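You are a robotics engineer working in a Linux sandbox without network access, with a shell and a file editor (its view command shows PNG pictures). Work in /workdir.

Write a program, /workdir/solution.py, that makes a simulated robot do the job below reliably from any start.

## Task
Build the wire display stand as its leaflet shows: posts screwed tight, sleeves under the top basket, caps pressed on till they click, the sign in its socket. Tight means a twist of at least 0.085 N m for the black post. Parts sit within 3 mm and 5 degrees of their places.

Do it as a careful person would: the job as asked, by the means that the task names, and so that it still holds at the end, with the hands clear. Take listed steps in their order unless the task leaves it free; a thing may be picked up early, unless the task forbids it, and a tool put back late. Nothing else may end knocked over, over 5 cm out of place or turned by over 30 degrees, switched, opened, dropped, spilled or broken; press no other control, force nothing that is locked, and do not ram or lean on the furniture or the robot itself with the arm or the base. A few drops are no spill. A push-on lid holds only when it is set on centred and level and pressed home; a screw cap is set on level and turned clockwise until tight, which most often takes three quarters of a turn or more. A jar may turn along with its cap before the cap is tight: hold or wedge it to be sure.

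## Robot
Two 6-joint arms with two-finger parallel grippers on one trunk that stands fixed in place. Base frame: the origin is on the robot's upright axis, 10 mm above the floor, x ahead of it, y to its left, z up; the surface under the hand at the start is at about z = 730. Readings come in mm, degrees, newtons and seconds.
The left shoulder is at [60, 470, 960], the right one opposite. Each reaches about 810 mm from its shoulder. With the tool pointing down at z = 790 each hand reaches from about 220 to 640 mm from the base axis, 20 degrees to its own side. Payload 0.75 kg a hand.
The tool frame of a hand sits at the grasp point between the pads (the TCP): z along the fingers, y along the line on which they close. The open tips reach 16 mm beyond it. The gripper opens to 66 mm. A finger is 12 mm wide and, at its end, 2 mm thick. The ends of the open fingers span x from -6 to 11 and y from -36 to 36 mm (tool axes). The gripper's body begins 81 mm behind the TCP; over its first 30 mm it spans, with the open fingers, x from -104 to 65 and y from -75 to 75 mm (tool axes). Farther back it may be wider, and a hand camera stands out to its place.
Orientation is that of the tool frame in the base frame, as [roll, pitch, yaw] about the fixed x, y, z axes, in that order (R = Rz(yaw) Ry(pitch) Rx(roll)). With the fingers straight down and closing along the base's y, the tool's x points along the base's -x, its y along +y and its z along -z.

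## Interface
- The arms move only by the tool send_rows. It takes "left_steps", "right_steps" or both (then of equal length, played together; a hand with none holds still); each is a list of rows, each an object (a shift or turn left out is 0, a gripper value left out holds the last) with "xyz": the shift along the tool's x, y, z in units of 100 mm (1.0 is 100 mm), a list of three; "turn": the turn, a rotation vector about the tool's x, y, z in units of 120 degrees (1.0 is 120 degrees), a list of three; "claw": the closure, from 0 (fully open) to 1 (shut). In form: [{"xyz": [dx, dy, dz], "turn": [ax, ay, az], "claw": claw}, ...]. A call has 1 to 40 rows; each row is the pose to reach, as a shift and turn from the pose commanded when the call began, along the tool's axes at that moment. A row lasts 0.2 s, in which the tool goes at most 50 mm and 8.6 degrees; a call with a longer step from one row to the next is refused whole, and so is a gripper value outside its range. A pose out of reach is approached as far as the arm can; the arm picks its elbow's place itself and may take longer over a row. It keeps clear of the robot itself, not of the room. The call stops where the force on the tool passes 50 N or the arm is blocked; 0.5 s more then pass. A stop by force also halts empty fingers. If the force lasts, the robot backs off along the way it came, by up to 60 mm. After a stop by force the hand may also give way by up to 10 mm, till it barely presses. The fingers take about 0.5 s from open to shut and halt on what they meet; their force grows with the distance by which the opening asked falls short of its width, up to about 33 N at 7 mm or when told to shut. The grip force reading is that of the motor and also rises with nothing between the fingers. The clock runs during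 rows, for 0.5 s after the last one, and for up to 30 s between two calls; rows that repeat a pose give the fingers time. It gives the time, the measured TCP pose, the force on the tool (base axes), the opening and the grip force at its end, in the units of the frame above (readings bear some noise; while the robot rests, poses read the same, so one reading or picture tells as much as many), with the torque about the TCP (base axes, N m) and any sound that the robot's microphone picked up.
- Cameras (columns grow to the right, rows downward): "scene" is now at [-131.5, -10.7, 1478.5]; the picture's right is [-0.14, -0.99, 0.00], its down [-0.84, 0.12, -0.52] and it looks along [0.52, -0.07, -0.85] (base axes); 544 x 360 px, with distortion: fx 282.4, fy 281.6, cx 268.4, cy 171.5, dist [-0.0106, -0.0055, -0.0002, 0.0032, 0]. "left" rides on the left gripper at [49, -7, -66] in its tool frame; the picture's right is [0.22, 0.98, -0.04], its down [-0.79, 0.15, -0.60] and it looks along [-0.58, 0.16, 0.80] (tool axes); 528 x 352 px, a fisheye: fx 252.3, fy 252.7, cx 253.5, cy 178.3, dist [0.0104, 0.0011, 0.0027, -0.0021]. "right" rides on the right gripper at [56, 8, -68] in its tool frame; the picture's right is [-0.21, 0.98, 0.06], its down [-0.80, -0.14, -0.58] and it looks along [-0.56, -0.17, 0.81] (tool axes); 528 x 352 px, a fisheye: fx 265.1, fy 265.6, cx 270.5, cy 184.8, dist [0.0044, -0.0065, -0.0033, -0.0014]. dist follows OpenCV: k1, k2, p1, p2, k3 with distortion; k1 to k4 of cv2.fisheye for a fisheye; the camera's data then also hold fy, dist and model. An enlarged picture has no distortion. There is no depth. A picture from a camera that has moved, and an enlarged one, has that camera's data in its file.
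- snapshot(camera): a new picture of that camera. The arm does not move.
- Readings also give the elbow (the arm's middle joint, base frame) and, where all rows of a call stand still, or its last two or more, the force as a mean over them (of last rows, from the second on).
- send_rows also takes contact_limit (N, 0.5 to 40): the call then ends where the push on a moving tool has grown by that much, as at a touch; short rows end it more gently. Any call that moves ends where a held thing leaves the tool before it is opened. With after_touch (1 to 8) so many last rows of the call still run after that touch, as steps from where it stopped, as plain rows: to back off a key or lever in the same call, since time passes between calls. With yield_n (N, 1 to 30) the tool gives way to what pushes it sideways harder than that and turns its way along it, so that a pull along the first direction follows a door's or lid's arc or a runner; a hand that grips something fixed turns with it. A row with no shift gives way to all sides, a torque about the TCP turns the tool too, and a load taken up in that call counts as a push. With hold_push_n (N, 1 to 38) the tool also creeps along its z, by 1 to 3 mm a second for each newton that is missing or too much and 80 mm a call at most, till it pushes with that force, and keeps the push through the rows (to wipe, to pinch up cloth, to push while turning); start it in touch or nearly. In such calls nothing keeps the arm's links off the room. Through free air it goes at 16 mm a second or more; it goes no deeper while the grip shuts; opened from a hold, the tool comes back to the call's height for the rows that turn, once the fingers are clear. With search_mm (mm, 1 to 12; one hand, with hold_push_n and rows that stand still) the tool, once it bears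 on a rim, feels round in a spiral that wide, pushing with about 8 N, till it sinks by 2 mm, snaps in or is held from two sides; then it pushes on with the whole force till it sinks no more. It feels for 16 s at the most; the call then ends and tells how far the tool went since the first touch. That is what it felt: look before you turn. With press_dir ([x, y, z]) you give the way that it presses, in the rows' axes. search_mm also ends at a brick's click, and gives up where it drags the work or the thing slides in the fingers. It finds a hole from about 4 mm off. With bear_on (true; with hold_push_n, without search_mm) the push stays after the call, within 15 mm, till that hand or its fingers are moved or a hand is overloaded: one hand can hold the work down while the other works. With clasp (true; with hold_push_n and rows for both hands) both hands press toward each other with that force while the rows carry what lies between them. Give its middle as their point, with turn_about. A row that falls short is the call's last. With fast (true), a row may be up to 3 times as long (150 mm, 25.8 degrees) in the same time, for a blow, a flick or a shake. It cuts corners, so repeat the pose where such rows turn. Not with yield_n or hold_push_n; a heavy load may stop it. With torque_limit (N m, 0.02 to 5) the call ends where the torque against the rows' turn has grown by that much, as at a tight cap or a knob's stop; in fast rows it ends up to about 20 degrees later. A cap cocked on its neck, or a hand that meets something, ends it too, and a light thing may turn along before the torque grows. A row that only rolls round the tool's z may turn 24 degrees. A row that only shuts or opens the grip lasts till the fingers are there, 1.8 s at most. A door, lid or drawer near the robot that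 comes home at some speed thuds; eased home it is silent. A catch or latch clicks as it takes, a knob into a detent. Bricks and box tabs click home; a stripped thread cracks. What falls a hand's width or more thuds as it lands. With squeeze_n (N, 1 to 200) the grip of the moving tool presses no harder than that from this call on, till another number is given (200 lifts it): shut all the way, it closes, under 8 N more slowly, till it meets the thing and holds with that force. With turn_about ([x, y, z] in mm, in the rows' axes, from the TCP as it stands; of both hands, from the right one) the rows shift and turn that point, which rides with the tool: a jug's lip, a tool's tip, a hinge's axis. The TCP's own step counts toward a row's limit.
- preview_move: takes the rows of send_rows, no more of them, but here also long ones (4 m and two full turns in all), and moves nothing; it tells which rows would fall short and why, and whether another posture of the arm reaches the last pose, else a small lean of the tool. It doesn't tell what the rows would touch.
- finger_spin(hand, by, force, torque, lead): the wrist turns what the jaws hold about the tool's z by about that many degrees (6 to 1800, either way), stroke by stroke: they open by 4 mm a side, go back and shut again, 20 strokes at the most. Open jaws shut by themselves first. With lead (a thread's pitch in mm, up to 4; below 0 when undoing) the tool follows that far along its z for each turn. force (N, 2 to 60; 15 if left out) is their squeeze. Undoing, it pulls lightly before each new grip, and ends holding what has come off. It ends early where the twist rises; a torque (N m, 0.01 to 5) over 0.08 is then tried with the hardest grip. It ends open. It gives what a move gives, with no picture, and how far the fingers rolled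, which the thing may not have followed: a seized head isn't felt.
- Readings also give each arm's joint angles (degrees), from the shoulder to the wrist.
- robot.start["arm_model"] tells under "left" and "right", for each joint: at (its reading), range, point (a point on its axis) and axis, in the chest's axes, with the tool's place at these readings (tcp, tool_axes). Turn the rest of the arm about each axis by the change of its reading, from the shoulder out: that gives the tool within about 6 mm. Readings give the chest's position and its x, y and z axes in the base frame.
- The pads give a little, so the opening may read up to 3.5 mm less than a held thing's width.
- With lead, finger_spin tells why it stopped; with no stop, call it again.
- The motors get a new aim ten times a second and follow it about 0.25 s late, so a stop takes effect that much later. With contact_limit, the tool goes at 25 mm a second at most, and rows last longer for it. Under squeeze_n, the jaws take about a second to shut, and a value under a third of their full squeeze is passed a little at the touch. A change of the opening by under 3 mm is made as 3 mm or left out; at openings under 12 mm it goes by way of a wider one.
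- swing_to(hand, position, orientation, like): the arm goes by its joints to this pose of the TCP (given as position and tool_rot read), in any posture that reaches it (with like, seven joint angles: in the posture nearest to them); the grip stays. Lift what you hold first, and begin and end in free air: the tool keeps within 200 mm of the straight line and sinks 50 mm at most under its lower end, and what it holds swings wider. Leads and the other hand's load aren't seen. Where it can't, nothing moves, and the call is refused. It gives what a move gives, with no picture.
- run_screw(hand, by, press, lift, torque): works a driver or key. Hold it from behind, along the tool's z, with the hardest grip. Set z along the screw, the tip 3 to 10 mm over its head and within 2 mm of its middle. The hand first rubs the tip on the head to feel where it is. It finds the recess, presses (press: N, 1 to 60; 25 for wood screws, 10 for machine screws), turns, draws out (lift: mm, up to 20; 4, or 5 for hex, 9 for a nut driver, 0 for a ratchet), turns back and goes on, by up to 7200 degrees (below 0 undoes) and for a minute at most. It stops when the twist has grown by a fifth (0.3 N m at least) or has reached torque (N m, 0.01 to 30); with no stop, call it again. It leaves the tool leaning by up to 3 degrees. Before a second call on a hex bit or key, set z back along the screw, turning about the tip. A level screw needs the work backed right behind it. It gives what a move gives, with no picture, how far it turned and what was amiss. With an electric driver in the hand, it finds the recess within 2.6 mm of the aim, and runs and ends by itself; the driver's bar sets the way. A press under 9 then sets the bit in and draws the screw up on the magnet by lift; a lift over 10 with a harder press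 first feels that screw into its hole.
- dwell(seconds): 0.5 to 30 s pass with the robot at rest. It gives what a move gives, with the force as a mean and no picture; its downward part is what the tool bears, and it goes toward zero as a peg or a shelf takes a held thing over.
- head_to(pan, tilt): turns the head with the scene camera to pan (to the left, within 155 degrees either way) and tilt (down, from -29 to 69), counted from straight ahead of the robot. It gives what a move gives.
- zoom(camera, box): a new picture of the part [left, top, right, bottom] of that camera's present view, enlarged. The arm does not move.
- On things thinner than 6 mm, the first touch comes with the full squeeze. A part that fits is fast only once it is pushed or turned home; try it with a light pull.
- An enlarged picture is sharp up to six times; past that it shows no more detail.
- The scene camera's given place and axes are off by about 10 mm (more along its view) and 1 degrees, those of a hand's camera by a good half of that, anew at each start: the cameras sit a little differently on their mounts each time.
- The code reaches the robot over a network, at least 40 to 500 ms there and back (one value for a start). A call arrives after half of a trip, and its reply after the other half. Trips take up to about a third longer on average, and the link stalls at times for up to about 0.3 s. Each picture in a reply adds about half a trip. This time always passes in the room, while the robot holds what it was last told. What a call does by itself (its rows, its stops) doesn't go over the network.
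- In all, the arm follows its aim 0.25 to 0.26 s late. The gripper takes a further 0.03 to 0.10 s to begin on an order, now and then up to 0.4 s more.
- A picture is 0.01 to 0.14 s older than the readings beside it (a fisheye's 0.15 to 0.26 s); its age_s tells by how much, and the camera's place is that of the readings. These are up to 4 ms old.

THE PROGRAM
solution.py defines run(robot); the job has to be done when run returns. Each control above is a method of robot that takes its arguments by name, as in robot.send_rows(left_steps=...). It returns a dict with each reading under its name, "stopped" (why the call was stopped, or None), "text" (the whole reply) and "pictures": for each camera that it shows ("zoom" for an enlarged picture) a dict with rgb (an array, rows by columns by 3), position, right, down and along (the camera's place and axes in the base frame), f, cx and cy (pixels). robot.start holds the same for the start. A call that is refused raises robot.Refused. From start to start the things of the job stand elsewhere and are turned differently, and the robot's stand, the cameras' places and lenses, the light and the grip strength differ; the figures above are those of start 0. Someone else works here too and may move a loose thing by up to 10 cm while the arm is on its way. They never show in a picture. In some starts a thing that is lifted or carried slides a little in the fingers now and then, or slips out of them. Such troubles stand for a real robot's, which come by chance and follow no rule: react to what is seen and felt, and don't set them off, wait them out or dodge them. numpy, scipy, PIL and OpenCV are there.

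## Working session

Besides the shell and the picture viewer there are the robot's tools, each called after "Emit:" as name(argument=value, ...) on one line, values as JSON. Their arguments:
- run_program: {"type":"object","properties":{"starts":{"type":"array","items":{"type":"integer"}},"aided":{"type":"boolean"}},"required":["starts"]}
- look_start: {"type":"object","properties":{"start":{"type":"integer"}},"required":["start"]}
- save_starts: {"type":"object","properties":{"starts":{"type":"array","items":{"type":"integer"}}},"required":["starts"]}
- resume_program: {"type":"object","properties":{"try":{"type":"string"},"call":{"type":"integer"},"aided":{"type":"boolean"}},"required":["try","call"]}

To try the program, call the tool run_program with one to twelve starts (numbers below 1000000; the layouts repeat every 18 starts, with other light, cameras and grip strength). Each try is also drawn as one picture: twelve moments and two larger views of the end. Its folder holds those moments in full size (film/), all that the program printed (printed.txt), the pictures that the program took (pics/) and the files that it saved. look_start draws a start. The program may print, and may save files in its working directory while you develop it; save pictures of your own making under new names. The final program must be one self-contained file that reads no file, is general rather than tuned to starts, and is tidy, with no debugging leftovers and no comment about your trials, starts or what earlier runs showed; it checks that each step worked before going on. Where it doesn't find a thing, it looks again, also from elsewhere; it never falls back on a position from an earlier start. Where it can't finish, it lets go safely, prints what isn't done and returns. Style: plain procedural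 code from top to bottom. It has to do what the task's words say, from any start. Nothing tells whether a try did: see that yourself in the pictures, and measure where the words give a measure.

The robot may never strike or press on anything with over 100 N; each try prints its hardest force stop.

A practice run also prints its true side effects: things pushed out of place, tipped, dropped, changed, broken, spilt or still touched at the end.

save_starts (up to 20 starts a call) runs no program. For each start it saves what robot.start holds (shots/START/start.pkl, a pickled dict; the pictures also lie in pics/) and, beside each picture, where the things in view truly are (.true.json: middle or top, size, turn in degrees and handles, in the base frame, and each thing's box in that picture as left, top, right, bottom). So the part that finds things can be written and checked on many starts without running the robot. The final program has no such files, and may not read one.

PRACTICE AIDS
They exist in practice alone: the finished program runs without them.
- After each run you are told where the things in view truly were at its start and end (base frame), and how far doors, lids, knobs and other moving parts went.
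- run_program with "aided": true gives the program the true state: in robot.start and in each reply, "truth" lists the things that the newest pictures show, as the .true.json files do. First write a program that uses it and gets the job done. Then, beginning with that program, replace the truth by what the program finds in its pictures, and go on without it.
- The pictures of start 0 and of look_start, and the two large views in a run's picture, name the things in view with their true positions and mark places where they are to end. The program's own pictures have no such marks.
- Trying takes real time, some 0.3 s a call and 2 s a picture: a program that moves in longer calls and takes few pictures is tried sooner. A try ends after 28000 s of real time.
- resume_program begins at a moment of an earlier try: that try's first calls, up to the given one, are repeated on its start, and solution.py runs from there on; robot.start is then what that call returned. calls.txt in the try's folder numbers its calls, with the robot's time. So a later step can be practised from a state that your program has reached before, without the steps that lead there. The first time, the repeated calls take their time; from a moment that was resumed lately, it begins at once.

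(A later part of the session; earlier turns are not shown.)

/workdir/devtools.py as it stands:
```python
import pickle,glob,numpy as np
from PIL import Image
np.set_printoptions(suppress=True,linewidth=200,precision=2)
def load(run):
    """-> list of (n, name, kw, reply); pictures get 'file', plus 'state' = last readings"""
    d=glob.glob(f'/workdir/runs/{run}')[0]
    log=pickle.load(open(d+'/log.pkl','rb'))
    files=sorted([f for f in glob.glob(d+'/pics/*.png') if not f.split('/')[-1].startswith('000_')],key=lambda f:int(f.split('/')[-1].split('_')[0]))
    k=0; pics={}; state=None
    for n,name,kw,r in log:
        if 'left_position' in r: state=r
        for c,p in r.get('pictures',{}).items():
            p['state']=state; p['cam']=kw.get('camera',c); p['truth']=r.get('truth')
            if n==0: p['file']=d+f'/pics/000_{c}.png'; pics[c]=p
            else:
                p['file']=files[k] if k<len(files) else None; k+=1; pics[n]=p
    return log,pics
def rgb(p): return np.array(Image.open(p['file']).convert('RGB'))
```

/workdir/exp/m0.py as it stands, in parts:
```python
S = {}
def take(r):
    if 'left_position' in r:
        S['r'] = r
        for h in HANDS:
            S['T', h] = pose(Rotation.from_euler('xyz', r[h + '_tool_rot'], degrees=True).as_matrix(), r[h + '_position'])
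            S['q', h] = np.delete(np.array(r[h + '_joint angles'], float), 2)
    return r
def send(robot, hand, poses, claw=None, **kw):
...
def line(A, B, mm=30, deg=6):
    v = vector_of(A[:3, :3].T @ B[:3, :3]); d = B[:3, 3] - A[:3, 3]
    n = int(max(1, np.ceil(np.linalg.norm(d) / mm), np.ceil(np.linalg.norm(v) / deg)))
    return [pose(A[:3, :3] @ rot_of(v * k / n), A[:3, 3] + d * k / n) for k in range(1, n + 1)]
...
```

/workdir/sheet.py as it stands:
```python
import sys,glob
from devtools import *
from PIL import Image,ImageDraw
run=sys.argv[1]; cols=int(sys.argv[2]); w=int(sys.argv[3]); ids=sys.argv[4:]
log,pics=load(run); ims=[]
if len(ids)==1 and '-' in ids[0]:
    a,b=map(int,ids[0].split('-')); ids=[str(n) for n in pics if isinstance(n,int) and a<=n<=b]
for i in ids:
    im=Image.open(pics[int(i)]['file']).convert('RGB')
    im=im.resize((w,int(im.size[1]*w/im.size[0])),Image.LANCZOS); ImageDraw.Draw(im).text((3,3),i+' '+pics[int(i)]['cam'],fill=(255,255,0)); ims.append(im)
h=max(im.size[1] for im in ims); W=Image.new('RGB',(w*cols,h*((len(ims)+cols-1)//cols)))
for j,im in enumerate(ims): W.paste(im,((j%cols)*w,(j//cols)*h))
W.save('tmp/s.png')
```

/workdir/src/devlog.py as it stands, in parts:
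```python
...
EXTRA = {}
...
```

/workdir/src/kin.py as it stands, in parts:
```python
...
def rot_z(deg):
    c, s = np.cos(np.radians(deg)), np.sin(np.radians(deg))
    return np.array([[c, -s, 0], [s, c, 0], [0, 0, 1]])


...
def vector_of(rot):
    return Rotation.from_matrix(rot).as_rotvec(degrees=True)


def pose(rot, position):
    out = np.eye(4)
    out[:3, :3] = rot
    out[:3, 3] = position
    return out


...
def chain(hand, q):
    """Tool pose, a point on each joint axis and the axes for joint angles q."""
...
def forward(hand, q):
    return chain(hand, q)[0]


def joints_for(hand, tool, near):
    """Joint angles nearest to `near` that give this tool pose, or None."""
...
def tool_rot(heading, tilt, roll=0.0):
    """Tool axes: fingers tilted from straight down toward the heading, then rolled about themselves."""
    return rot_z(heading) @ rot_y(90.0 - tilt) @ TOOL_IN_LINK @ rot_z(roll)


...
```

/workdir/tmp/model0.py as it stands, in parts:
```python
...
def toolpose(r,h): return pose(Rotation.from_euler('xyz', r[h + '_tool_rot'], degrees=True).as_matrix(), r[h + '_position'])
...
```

Emit:
run_program(starts=[0], aided=true)

```text
start 0: the program ran to its end; ended at 53 s after 41 calls; force stops 0; side effects: none; picture: runs/009_start0/film.png
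truly, at the start (base frame, mm): stand base middle [617.0, 105.0, 762.0], turned -95.0 degrees; top basket middle [435.0, 87.0, 742.0], turned -96.0 degrees; price sign middle [579.0, -163.0, 771.0], turned -92.0 degrees; tapered sleeve middle [393.0, -238.0, 743.0], turned 59.0 degrees; tapered sleeve middle [489.0, -248.0, 743.0], turned 120.0 degrees; tapered sleeve middle [657.0, -83.0, 743.0], turned -72.0 degrees; black post middle [475.0, 332.0, 806.0], turned 163.0 degrees; post cap middle [369.0, -109.0, 738.0], turned 70.0 degrees; black post middle [525.0, 315.0, 806.0], turned -45.0 degrees; post cap middle [382.0, -177.0, 738.0], turned 98.0 degrees; black post middle [575.0, 298.0, 806.0], turned -35.0 degrees; post cap middle [317.0, 27.0, 738.0], turned 90.0 degrees; black post middle [625.0, 280.0, 806.0], turned -4.0 degrees; post cap middle [490.0, -79.0, 738.0], turned 46.0 degrees; post holder middle [550.0, 306.0, 746.0], turned -109.0 degrees; cork parts board middle [500.0, -160.0, 739.0], turned -92.0 degrees
truly, at the end (base frame, mm): stand base middle [617.0, 105.0, 762.0], turned -95.0 degrees; top basket middle [435.0, 87.0, 742.0], turned -96.0 degrees; price sign middle [579.0, -163.0, 771.0], turned -92.0 degrees; tapered sleeve middle [393.0, -238.0, 743.0], turned 59.0 degrees; tapered sleeve middle [489.0, -248.0, 743.0], turned 120.0 degrees; tapered sleeve middle [657.0, -83.0, 743.0], turned -72.0 degrees; tapered sleeve middle [645.0, -197.0, 743.0], turned -69.0 degrees; black post middle [475.0, 332.0, 806.0], turned 163.0 degrees; post cap middle [369.0, -109.0, 738.0], turned 70.0 degrees; black post middle [525.0, 315.0, 806.0], turned -45.0 degrees; post cap middle [382.0, -177.0, 738.0], turned 98.0 degrees; black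 post middle [575.0, 298.0, 806.0], turned -35.0 degrees; post cap middle [317.0, 27.0, 738.0], turned 90.0 degrees; black post middle [625.0, 280.0, 806.0], turned -4.0 degrees; post cap middle [490.0, -79.0, 738.0], turned 46.0 degrees; cork parts board middle [500.0, -160.0, 739.0], turned -92.0 degrees
real 41 s, cpu 0 s, calls 41
```

```bash
cd /workdir && python3 tmp/g.py; python3 sheet.py '009*' 3 480 30-50
```

```text
4 252.3 0.89 773 [ -67.75 -116.39  259.54] [ -25.39 -162.53  -60.85] 0.25
5 315.1 0.86 934 [ -67.32 -115.84  259.19] [ -25.4  -162.45  -60.95] 0.19
6 418.8 0.9 1059 [ -67.22 -115.76  259.1 ] [ -25.39 -162.36  -61.09] 0.14
7 598.1 0.93 1083 [ -67.08 -115.58  258.98] [ -25.38 -162.16  -61.26] 0.1
8 899.9 0.91 936 [ -67.07 -115.68  259.16] [ -25.38 -162.15  -61.3 ] 0.09
9 1073.1 0.92 585 [ -67.01 -115.45  258.93] [ -25.4  -162.11  -61.28] 0.12
10 1347.6 0.94 754 [ -66.97 -115.42  258.82] [ -25.39 -162.24  -61.19] 0.11
11 899.9 0.91 932 [ -67.07 -115.68  259.16] [ -25.38 -162.16  -61.3 ] 0.09
```

View /workdir/tmp/s1.png

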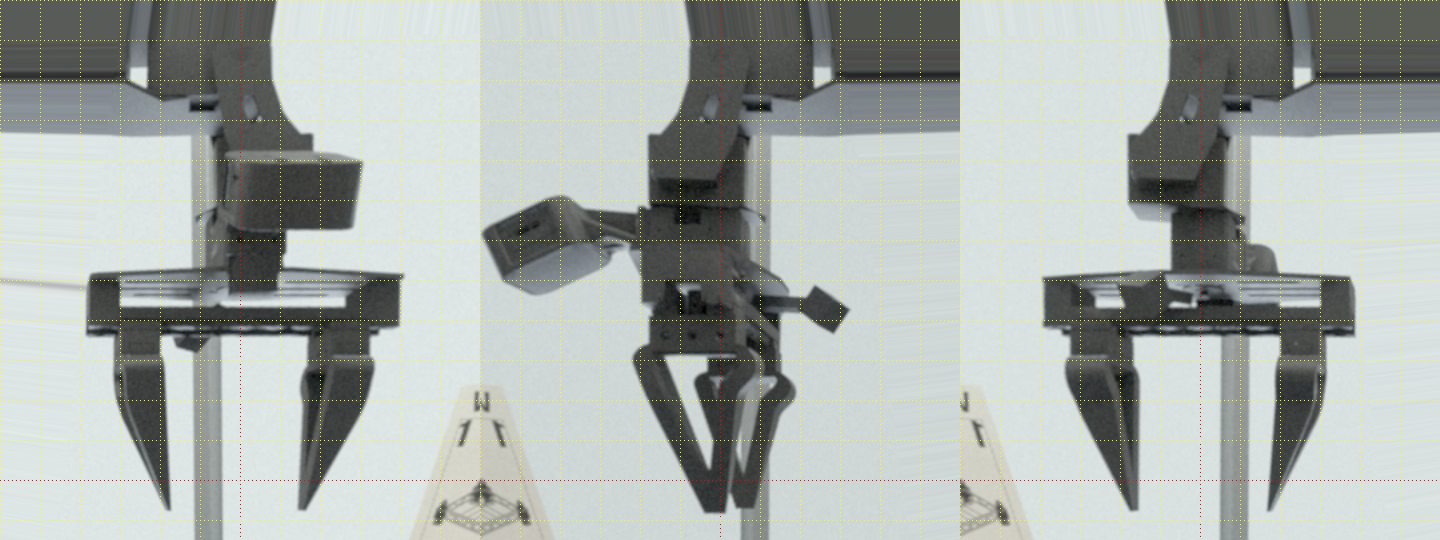

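View /workdir/tmp/s.png

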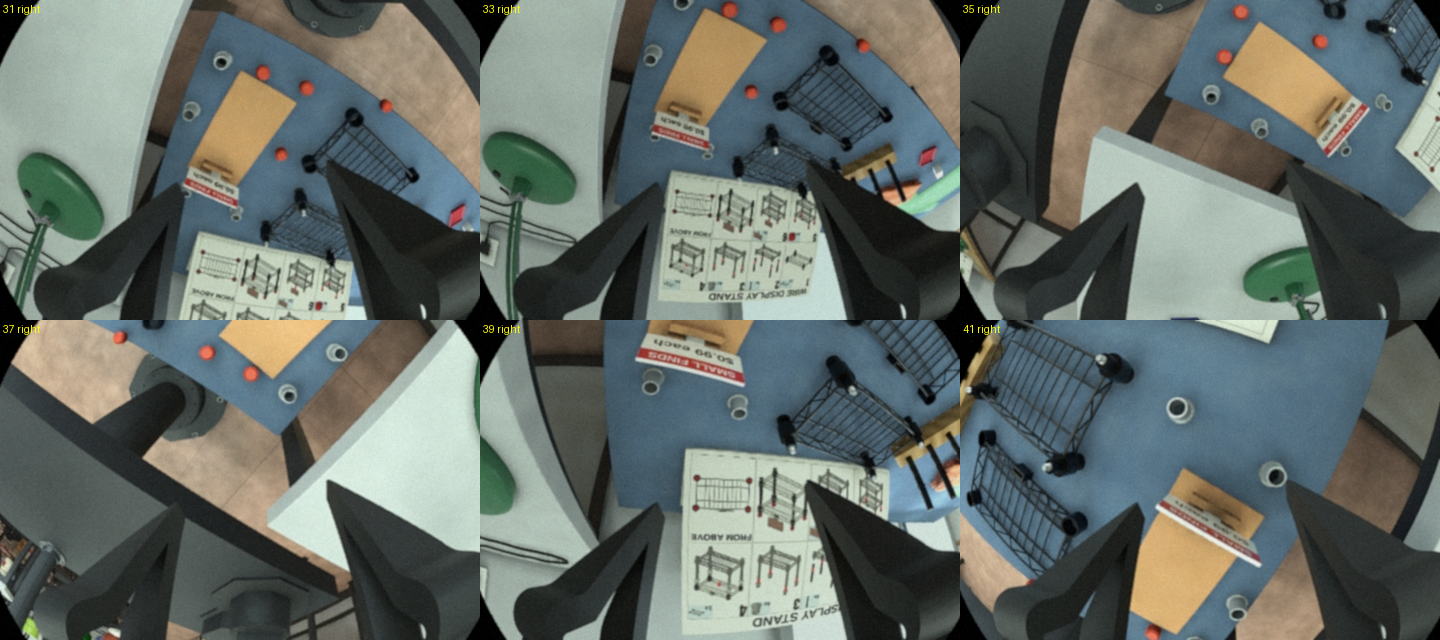

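```bash
cd /workdir
cat > exp/e5.py <<'EOF'

def swing(robot,h,q):
    T=forward(h,q)
    r=take(robot.swing_to(hand=h, position=T[:3, 3].tolist(), orientation=Rotation.from_matrix(T[:3, :3]).as_euler('xyz', degrees=True).tolist(), like=np.insert(q,2,0).tolist()))
    S['C',h]=T
    return r
def run(robot):
    take(robot.start); z=np.zeros(6); h='left'
    swing(robot,'right',joints_for('right',pose(tool_rot(50,0),[230,-270,1060]),z))
    EXTRA['d']=[]
    for P in (pose(tool_rot(-45,0),[440,90,960]),pose(tool_rot(-45,50),[440,90,900])):
        q0=joints_for(h,P,z)
        swing(robot,h,q0); EXTRA['d'].append((q0,S['r']))
        for k in range(3): take(robot.dwell(seconds=1.5)); EXTRA['d'].append((q0,S['r']))
        for a in list(np.arange(0.2,2.5,0.2))+list(np.arange(2.2,-0.7,-0.2))+[-0.6,-0.6,1.5,1.5,1.6,1.7,1.8]:
            q=q0+a*np.array([0.5,-1,1,0.5,0.5,0.5])
            send(robot,h,[forward(h,q)]); EXTRA['d'].append((q,S['r']))
        # decaying dither
        for k in range(4):
            q=q0+np.array([1,-1,1,1,1,1])*(k%2)
            send(robot,h,[forward(h,q+a*np.array([0.2,0.8,0.6,0.3,0.3,0.3])) for a in (2,2,-1.6,-1.6,1.3,1.3,-1.1,-1.1,0.9,0.9,0)]); EXTRA['d'].append((q,S['r']))
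    # cross the wrist singularity by rows
    q=q0.copy(); q[3]=20; q[4]=15; swing(robot,h,q)
    for k in range(6):
        q=q+[0,0,0,0,-5,3]; r=send(robot,h,[forward(h,q)]); EXTRA['d'].append((q,S['r'])); print([ (k,v) for k,v in r.items() if 'reach' in k])
EOF
cat src/kin.py exp/m0.py exp/e5.py src/devlog.py > solution.py
cat > tmp/h.py <<'EOF'
exec(open('/workdir/tmp/model0.py').read())
def fine(h,r):
    q=np.delete(r[h+'_joint angles'],2); T,pt,ax=chain(h,q); M=toolpose(r,h)
    J=np.vstack([np.radians(np.cross(ax,T[:3,3]-pt)).T,ax.T*2,np.eye(6)*2])
    return q+np.linalg.lstsq(J,np.r_[M[:3,3]-T[:3,3],2*vector_of(M[:3,:3]@T[:3,:3].T),np.zeros(6)],rcond=None)[0]
if __name__=='__main__':
  from PIL import ImageDraw
  W=Image.new('RGB',(1500,900),'white'); dr=ImageDraw.Draw(W)
  for c,run in enumerate(sorted(glob.glob('/workdir/runs/010*'))):
    d=pickle.load(open(run+'/extra.pkl','rb'))['d']
    Q=np.array([q for q,r in d]); A=np.array([fine('left',r) for q,r in d]); n=(len(d)-6)//2
    print((A-Q)[-6:].round(1).tolist())
    ref=np.vstack([np.tile(Q[0],(n,1)),np.tile(Q[n],(n,1))])
    for j in range(6):
        for V,col in((Q,'blue'),(A,'red')):
            pts=[(c*750+i*8.5,j*150+75-(V[i,j]-ref[i,j]-[.4,-.4,1,.4,.4,.4][j])*(35 if j in(1,2) else 70)) for i in range(2*n)]
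            dr.line(pts,fill=col); [dr.ellipse([x-1.5,y-1.5,x+1.5,y+1.5],fill=col) for x,y in pts]
    tau=[]
    for (q,r),a in zip(d,A):
        T,pt,ax=chain('left',a); tau.append(np.r_[np.cross(ax,T[:3,3]-pt)@r['left_wrist_force']/1000,ax@r['left_ft_torque']])
    tau=np.array(tau)
    for s in (slice(0,n),slice(n,2*n)):
        print('K Nm/deg',[ (np.polyfit((A-Q)[s,j%6],tau[s,j],1)[0].round(2).item(),np.corrcoef((A-Q)[s,j%6],tau[s,j])[0,1].round(2).item()) for j in (0,1,2,3,4,9,10,11)])
  W.save('/workdir/tmp/s.png')
EOF
```

```text
(no output)
```

Emit:
run_program(starts=[0,6], aided=true)

```text
start 0: the program ran to its end; ended at 125 s after 92 calls; force stops 0; side effects: none; picture: runs/010_start0/film.png
truly, at the start (base frame, mm): stand base middle [617.0, 105.0, 762.0], turned -95.0 degrees; top basket middle [435.0, 87.0, 742.0], turned -96.0 degrees; price sign middle [579.0, -163.0, 771.0], turned -92.0 degrees; tapered sleeve middle [393.0, -238.0, 743.0], turned 59.0 degrees; tapered sleeve middle [489.0, -248.0, 743.0], turned 120.0 degrees; tapered sleeve middle [657.0, -83.0, 743.0], turned -72.0 degrees; black post middle [475.0, 332.0, 806.0], turned 163.0 degrees; post cap middle [369.0, -109.0, 738.0], turned 70.0 degrees; black post middle [525.0, 315.0, 806.0], turned -45.0 degrees; post cap middle [382.0, -177.0, 738.0], turned 98.0 degrees; black post middle [575.0, 298.0, 806.0], turned -35.0 degrees; post cap middle [317.0, 27.0, 738.0], turned 90.0 degrees; black post middle [625.0, 280.0, 806.0], turned -4.0 degrees; post cap middle [490.0, -79.0, 738.0], turned 46.0 degrees; post holder middle [550.0, 306.0, 746.0], turned -109.0 degrees; cork parts board middle [500.0, -160.0, 739.0], turned -92.0 degrees
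truly, at the end (base frame, mm): stand base middle [617.0, 105.0, 762.0], turned -95.0 degrees; top basket middle [435.0, 87.0, 742.0], turned -96.0 degrees; price sign middle [579.0, -163.0, 771.0], turned -92.0 degrees; tapered sleeve middle [393.0, -238.0, 743.0], turned 59.0 degrees; tapered sleeve middle [489.0, -248.0, 743.0], turned 120.0 degrees; tapered sleeve middle [657.0, -83.0, 743.0], turned -72.0 degrees; black post middle [475.0, 332.0, 806.0], turned 163.0 degrees; post cap middle [369.0, -109.0, 738.0], turned 70.0 degrees; black post middle [525.0, 315.0, 806.0], turned -45.0 degrees; post cap middle [382.0, -177.0, 738.0], turned 98.0 degrees; black post middle [575.0, 298.0, 806.0], turned -35.0 degrees; post cap middle [317.0, 27.0, 738.0], turned 90.0 degrees; black post middle [625.0, 280.0, 806.0], turned -4.0 degrees; post cap middle [490.0, -79.0, 738.0], turned 46.0 degrees; post holder middle [550.0, 306.0, 746.0], turned -109.0 degrees; cork parts board middle [500.0, -160.0, 739.0], turned -92.0 degrees
[]
[]
[]
[]
[]
[]
real 76 s, cpu 0 s, calls 92

start 6: the program ran to its end; ended at 97 s after 92 calls; force stops 0; side effects: none; picture: runs/010_start6/film.png
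truly, at the start (base frame, mm): stand base middle [602.0, 71.0, 762.0], turned -87.0 degrees; top basket middle [431.0, 77.0, 742.0], turned 100.0 degrees; price sign middle [576.0, -156.0, 770.0], turned -103.0 degrees; tapered sleeve middle [354.0, -165.0, 743.0], turned -109.0 degrees; tapered sleeve middle [412.0, -213.0, 743.0], turned 171.0 degrees; tapered sleeve middle [685.0, -139.0, 743.0], turned 128.0 degrees; tapered sleeve middle [420.0, -268.0, 743.0], turned -163.0 degrees; black post middle [414.0, 351.0, 805.0], turned 29.0 degrees; post cap middle [360.0, -111.0, 738.0], turned 45.0 degrees; black post middle [454.0, 318.0, 805.0], turned -62.0 degrees; post cap middle [366.0, -270.0, 738.0], turned 82.0 degrees; black post middle [494.0, 285.0, 805.0], turned 71.0 degrees; post cap middle [536.0, -234.0, 738.0], turned -126.0 degrees; black post middle [534.0, 252.0, 805.0], turned -17.0 degrees; post cap middle [340.0, 38.0, 738.0], turned 117.0 degrees; cork parts board middle [501.0, -139.0, 739.0], turned -103.0 degrees
truly, at the end (base frame, mm): stand base middle [602.0, 71.0, 762.0], turned -87.0 degrees; top basket middle [431.0, 77.0, 742.0], turned 100.0 degrees; price sign middle [576.0, -156.0, 770.0], turned -103.0 degrees; tapered sleeve middle [354.0, -165.0, 743.0], turned -109.0 degrees; tapered sleeve middle [412.0, -213.0, 743.0], turned 171.0 degrees; tapered sleeve middle [685.0, -139.0, 743.0], turned 128.0 degrees; tapered sleeve middle [420.0, -268.0, 743.0], turned -163.0 degrees; black post middle [414.0, 351.0, 805.0], turned 29.0 degrees; post cap middle [360.0, -111.0, 738.0], turned 45.0 degrees; black post middle [454.0, 318.0, 805.0], turned -62.0 degrees; post cap middle [366.0, -270.0, 738.0], turned 82.0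 degrees; black post middle [494.0, 285.0, 805.0], turned 71.0 degrees; post cap middle [536.0, -234.0, 738.0], turned -126.0 degrees; black post middle [534.0, 252.0, 805.0], turned -17.0 degrees; post cap middle [340.0, 38.0, 738.0], turned 117.0 degrees; post holder middle [474.0, 301.0, 746.0], turned -129.0 degrees
[]
[]
[]
[]
[]
[]
real 62 s, cpu 0 s, calls 92
```

```bash
cd /workdir && python3 tmp/h.py
```

```text
[[0.1, 0.4, 0.7, -0.9, 0.5, 1.2], [0.2, 0.4, 0.7, 1.5, 0.2, -1.6], [0.2, 0.4, 0.5, 2.3, 0.4, -2.5], [-0.1, 0.4, 0.7, -3.0, -0.1, 3.0], [-0.1, 0.5, 0.7, 0.0, 0.3, -0.2], [-0.1, 0.5, 0.7, 0.4, 0.4, -0.6]]
K Nm/deg [(0.44, 0.17), (-0.78, -0.48), (5.65, 0.75), (0.07, 0.14), (5.95, 0.66), (0.29, 0.78), (0.32, 0.47), (0.04, 0.32)]
K Nm/deg [(0.2, 0.11), (1.09, 0.78), (3.22, 0.93), (0.0, 0.37), (0.69, 0.31), (-0.01, -0.14), (0.31, 0.49), (0.01, 0.21)]
[[0.1, 0.3, 0.7, -0.1, 0.4, 0.1], [0.1, 0.2, 0.7, -0.2, 0.8, 0.3], [0.1, 0.2, 0.6, -0.4, 0.5, 0.4], [-0.0, 0.3, 0.6, 1.0, 0.7, -1.4], [-0.0, 0.3, 0.6, -0.1, 1.0, 0.1], [-0.1, 0.3, 0.6, -0.5, 0.8, 0.4]]
K Nm/deg [(0.09, 0.04), (-0.83, -0.6), (1.92, 0.34), (0.01, 0.02), (2.14, 0.44), (0.23, 0.65), (0.2, 0.59), (0.03, 0.29)]
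K Nm/deg [(0.48, 0.29), (1.41, 0.93), (2.21, 0.86), (0.0, 0.07), (0.69, 0.4), (-0.0, -0.03), (0.39, 0.49), (0.0, 0.05)]
```

View /workdir/tmp/s.png

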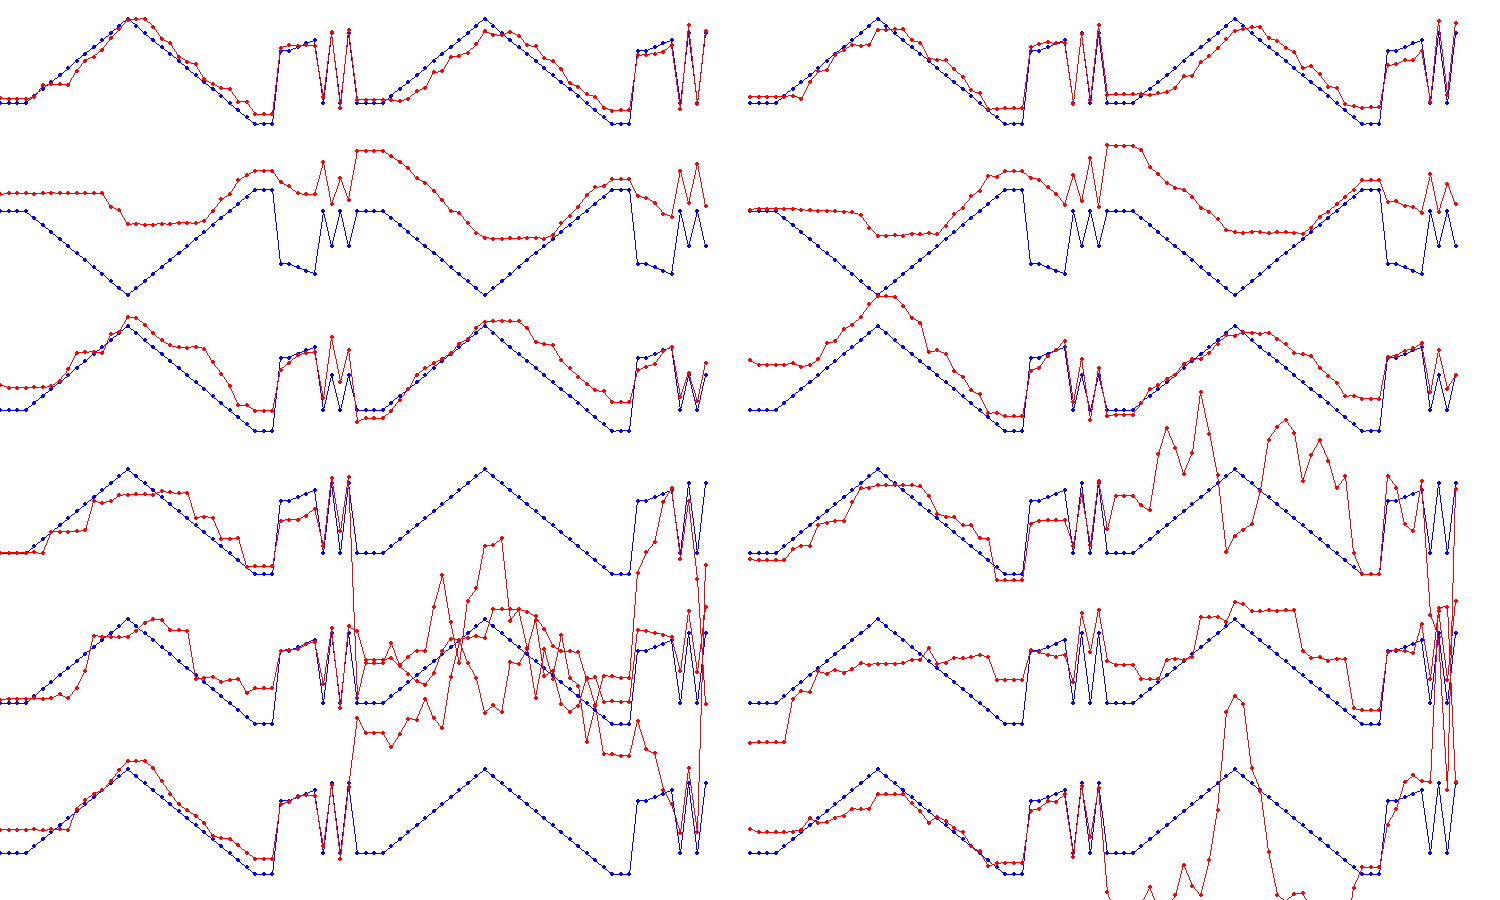

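```bash
cd /workdir && cat > tmp/i.py <<'EOF'
__name__='x'
exec(open('/workdir/tmp/h.py').read())
for run in sorted(glob.glob('/workdir/runs/010*')):
    d=pickle.load(open(run+'/extra.pkl','rb'))['d']; n=(len(d)-6)//2
    for i in list(range(n+3,n+16))+list(range(n+24,n+33)):
        q,r=d[i]; C=forward('left',q); M=toolpose(r,'left'); R=rot_z(q[0])
        print(i,R@(M[:3,3]-C[:3,3]),R@vector_of(M[:3,:3]@C[:3,:3].T),fine('left',r)-q,(R@r['left_wrist_force']).round(1), r['t'])
    print(q)
EOF
python3 tmp/i.py
```

```text
45 [ -2.12  -0.42 -16.3 ] [-0.14  2.1   0.05] [ 0.05  1.73 -0.23 -1.58  0.62  1.72] [ 7.6 -0.4 -2.6] 68.0
46 [ -1.97   0.51 -16.48] [0.01 2.1  0.12] [-0.06  1.77 -0.23 -1.39  0.54  1.41] [ 9.2 -0.7 -2.3] 69.0
47 [ -2.31   1.64 -17.05] [ 0.23  2.   -0.04] [-0.18  1.81 -0.1  -1.81  0.32  1.49] [ 8.8 -0.8 -3. ] 70.0
48 [ -2.37   2.22 -17.22] [0.11 1.9  0.13] [-0.24  1.82 -0.01 -1.79  0.12  1.61] [ 8.4 -0.6 -3.6] 71.1
49 [ -3.05   2.14 -17.29] [0.19 1.8  0.02] [-0.23  1.74  0.21 -1.79 -0.09  1.51] [ 9.1 -0.1 -2.8] 72.2
50 [ -2.68   2.57 -17.35] [0.13 1.79 0.16] [-0.28  1.81  0.19 -1.89 -0.24  1.71] [ 7.9 -0.4 -2.6] 73.2
51 [ -2.43   1.43 -16.92] [0.01 1.69 0.13] [-0.16  1.78  0.13 -1.38 -0.18  1.32] [ 7.1  0.9 -4.4] 74.2
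52 [ -2.54   2.35 -16.28] [-0.05  1.78  0.28] [-0.25  1.7   0.07 -1.02  0.05  1.08] [ 8.6  0.2 -5. ] 75.2
53 [ -2.21   1.42 -15.13] [0.03 1.68 0.07] [-0.15  1.6   0.01 -1.79  0.12  1.71] [ 7.8  0.3 -3. ] 76.3
54 [ -2.54   2.11 -16.69] [0.24 1.78 0.01] [-0.22  1.75  0.09 -2.47  0.    2.13] [ 8.5 -0.4 -4.2] 77.3
55 [ -1.79   2.6  -15.04] [-0.01  1.56  0.33] [-0.28  1.65  0.02 -1.69 -0.07  1.71] [ 8.3  0.6 -4.2] 78.3
56 [ -2.38   2.43 -14.99] [0.13 1.56 0.1 ] [-0.26  1.58  0.15 -1.6  -0.15  1.4 ] [ 7.7  0.4 -4.3] 79.5
57 [ -1.89   1.65 -14.93] [ 0.22  1.46 -0.  ] [-0.18  1.63  0.12 -1.09 -0.26  0.81] [ 8.1 -0.5 -4.6] 80.5
66 [-5.95 -1.69 -8.92] [-0.29  1.49  0.08] [ 0.19  0.26  0.82 -1.47  0.44  1.83] [-6.1  0.3  1.6] 89.9
67 [-6.12 -0.77 -9.15] [ 0.17  1.6  -0.11] [ 0.08  0.27  0.8  -1.98  0.54  1.82] [-6.6 -0.5  1.6] 91.0
68 [-6.07 -1.2  -9.58] [ 0.02  1.7  -0.08] [ 0.13  0.32  0.76 -1.99  0.63  2.01] [-6.4  0.2  1.6] 92.0
69 [ -5.59  -1.2  -10.  ] [ 0.14  1.5  -0.25] [ 0.13  0.44  0.75 -2.69  0.34  2.51] [-6.5 -0.6  2.4] 93.2
70 [ -5.95  -1.77 -10.72] [-0.08  1.7  -0.09] [ 0.19  0.48  0.76 -2.09  0.47  2.21] [-7.1 -1.3  2.2] 94.2
71 [-6.24 -1.29 -9.64] [-0.1   1.4  -0.11] [ 0.13  0.31  0.94 -2.67  0.22  2.73] [-7.4  0.5  1.7] 95.2
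72 [-5.75 -1.87 -9.15] [-0.19  1.4  -0.  ] [ 0.19  0.31  0.82 -2.58  0.32  2.82] [-7.4  0.2  1.3] 96.3
73 [-5.75 -1.87 -9.15] [-0.19  1.4  -0.1 ] [ 0.19  0.31  0.82 -2.6   0.32  2.8 ] [-7.4  0.3  0.7] 97.3
74 [-5.75 -1.87 -9.15] [-0.19  1.4  -0.1 ] [ 0.19  0.31  0.82 -2.6   0.32  2.8 ] [-6.8 -0.2  1.3] 98.3
[ 44.7   20.07 110.38  -0.3   -0.75  -0.3 ]
45 [ -2.62  -1.2  -18.  ] [ 0.07  2.3  -0.12] [ 0.13  1.87 -0.14  0.82  0.54 -0.88] [ 7.7  0.6 -3.6] 54.4
46 [ -2.89  -0.27 -18.78] [ 0.15  2.2  -0.23] [ 0.03  1.94 -0.    0.58  0.25 -0.82] [ 7.7 -1.2 -2.9] 55.1
47 [ -3.37   0.86 -17.15] [ 0.16  2.   -0.11] [-0.09  1.66  0.19  0.41  0.14 -0.69] [ 8.1  0.2 -3.6] 56.0
48 [ -2.64   1.51 -16.22] [-0.03  1.8   0.18] [-0.16  1.65  0.11  1.11  0.04 -1.09] [ 6.8  0.5 -4.5] 56.8
49 [ -2.91   2.28 -16.09] [-0.15  1.89  0.35] [-0.25  1.61  0.09  1.39  0.22 -1.21] [ 7.4  1.5 -5.1] 57.5
50 [ -2.25   2.57 -15.85] [0.06 1.79 0.19] [-0.28  1.67  0.    1.    0.14 -1.1 ] [ 7.6 -0.7 -4.7] 58.3
51 [ -2.86   2.   -17.52] [0.14 1.89 0.08] [-0.22  1.81  0.12  0.53  0.02 -0.77] [ 7.3  0.6 -3.8] 59.0
52 [ -2.34   2.84 -16.88] [0.29 1.79 0.05] [-0.31  1.81  0.05  0.74 -0.05 -1.16] [ 7.5  0.8 -4.8] 59.8
53 [ -2.15   1.92 -15.83] [-0.12  1.97  0.22] [-0.22  1.7  -0.13  1.5   0.42 -1.4 ] [ 6.2 -0.9 -3.7] 60.6
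54 [ -1.83   2.12 -16.09] [0.1  1.87 0.06] [-0.23  1.77 -0.17  0.8   0.32 -1.  ] [ 7.1  0.7 -4.6] 61.3
55 [ -1.85   1.97 -16.04] [0.18 1.87 0.06] [-0.22  1.76 -0.11  0.12  0.23 -0.38] [ 7.5  0.1 -4.1] 62.1
56 [ -1.66   1.74 -14.99] [0.13 1.66 0.1 ] [-0.19  1.66 -0.06 -1.08  0.06  0.92] [ 6.4  0.6 -4. ] 62.9
57 [ -1.04   1.52 -15.33] [-0.08  1.74  0.3 ] [-0.17  1.81 -0.27 -0.95  0.24  1.05] [ 7.4  0.5 -4.7] 63.7
66 [-6.37 -2.12 -8.32] [-0.02  1.4  -0.22] [ 0.23  0.13  0.94  1.11  0.35 -1.09] [-5.2  0.3  2.3] 70.5
67 [-5.9  -1.97 -8.65] [-0.1   1.5  -0.12] [ 0.21  0.23  0.81  1.41  0.45 -1.29] [-4.5 -0.2  2. ] 71.3
68 [-5.71 -1.27 -8.08] [ 0.02  1.4  -0.18] [ 0.13  0.17  0.77  1.22  0.5  -1.28] [-5.9 -0.6  2. ] 72.0
69 [-6.01 -2.05 -8.6 ] [-0.06  1.6  -0.18] [ 0.22  0.19  0.77  0.93  0.63 -0.87] [-5.6  0.4  1.7] 72.8
70 [-5.24 -0.79 -7.82] [-0.02  1.5  -0.12] [ 0.09  0.21  0.59  1.2   0.72 -1.2 ] [-7.3 -0.6  1.3] 73.5
71 [-5.11 -1.43 -7.54] [ 0.09  1.1  -0.18] [ 0.15  0.2   0.81  0.2   0.12 -0.3 ] [-3.5  0.3  2.1] 74.3
72 [-6.04 -2.15 -9.25] [-0.05  1.3  -0.15] [ 0.23  0.27  0.93 -0.    0.2   0.1 ] [-5.8  0.6  1.6] 75.1
73 [-5.97 -2.22 -9.25] [-0.05  1.3  -0.15] [ 0.24  0.28  0.91 -0.    0.19  0.1 ] [-7.1 -0.2  2.4] 75.8
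74 [-5.97 -2.22 -9.25] [-0.05  1.3  -0.15] [ 0.24  0.28  0.91 -0.    0.19  0.1 ] [-5.3  0.2  2.6] 76.6
[ 44.7   20.07 110.38  -0.3   -0.75  -0.3 ]
```

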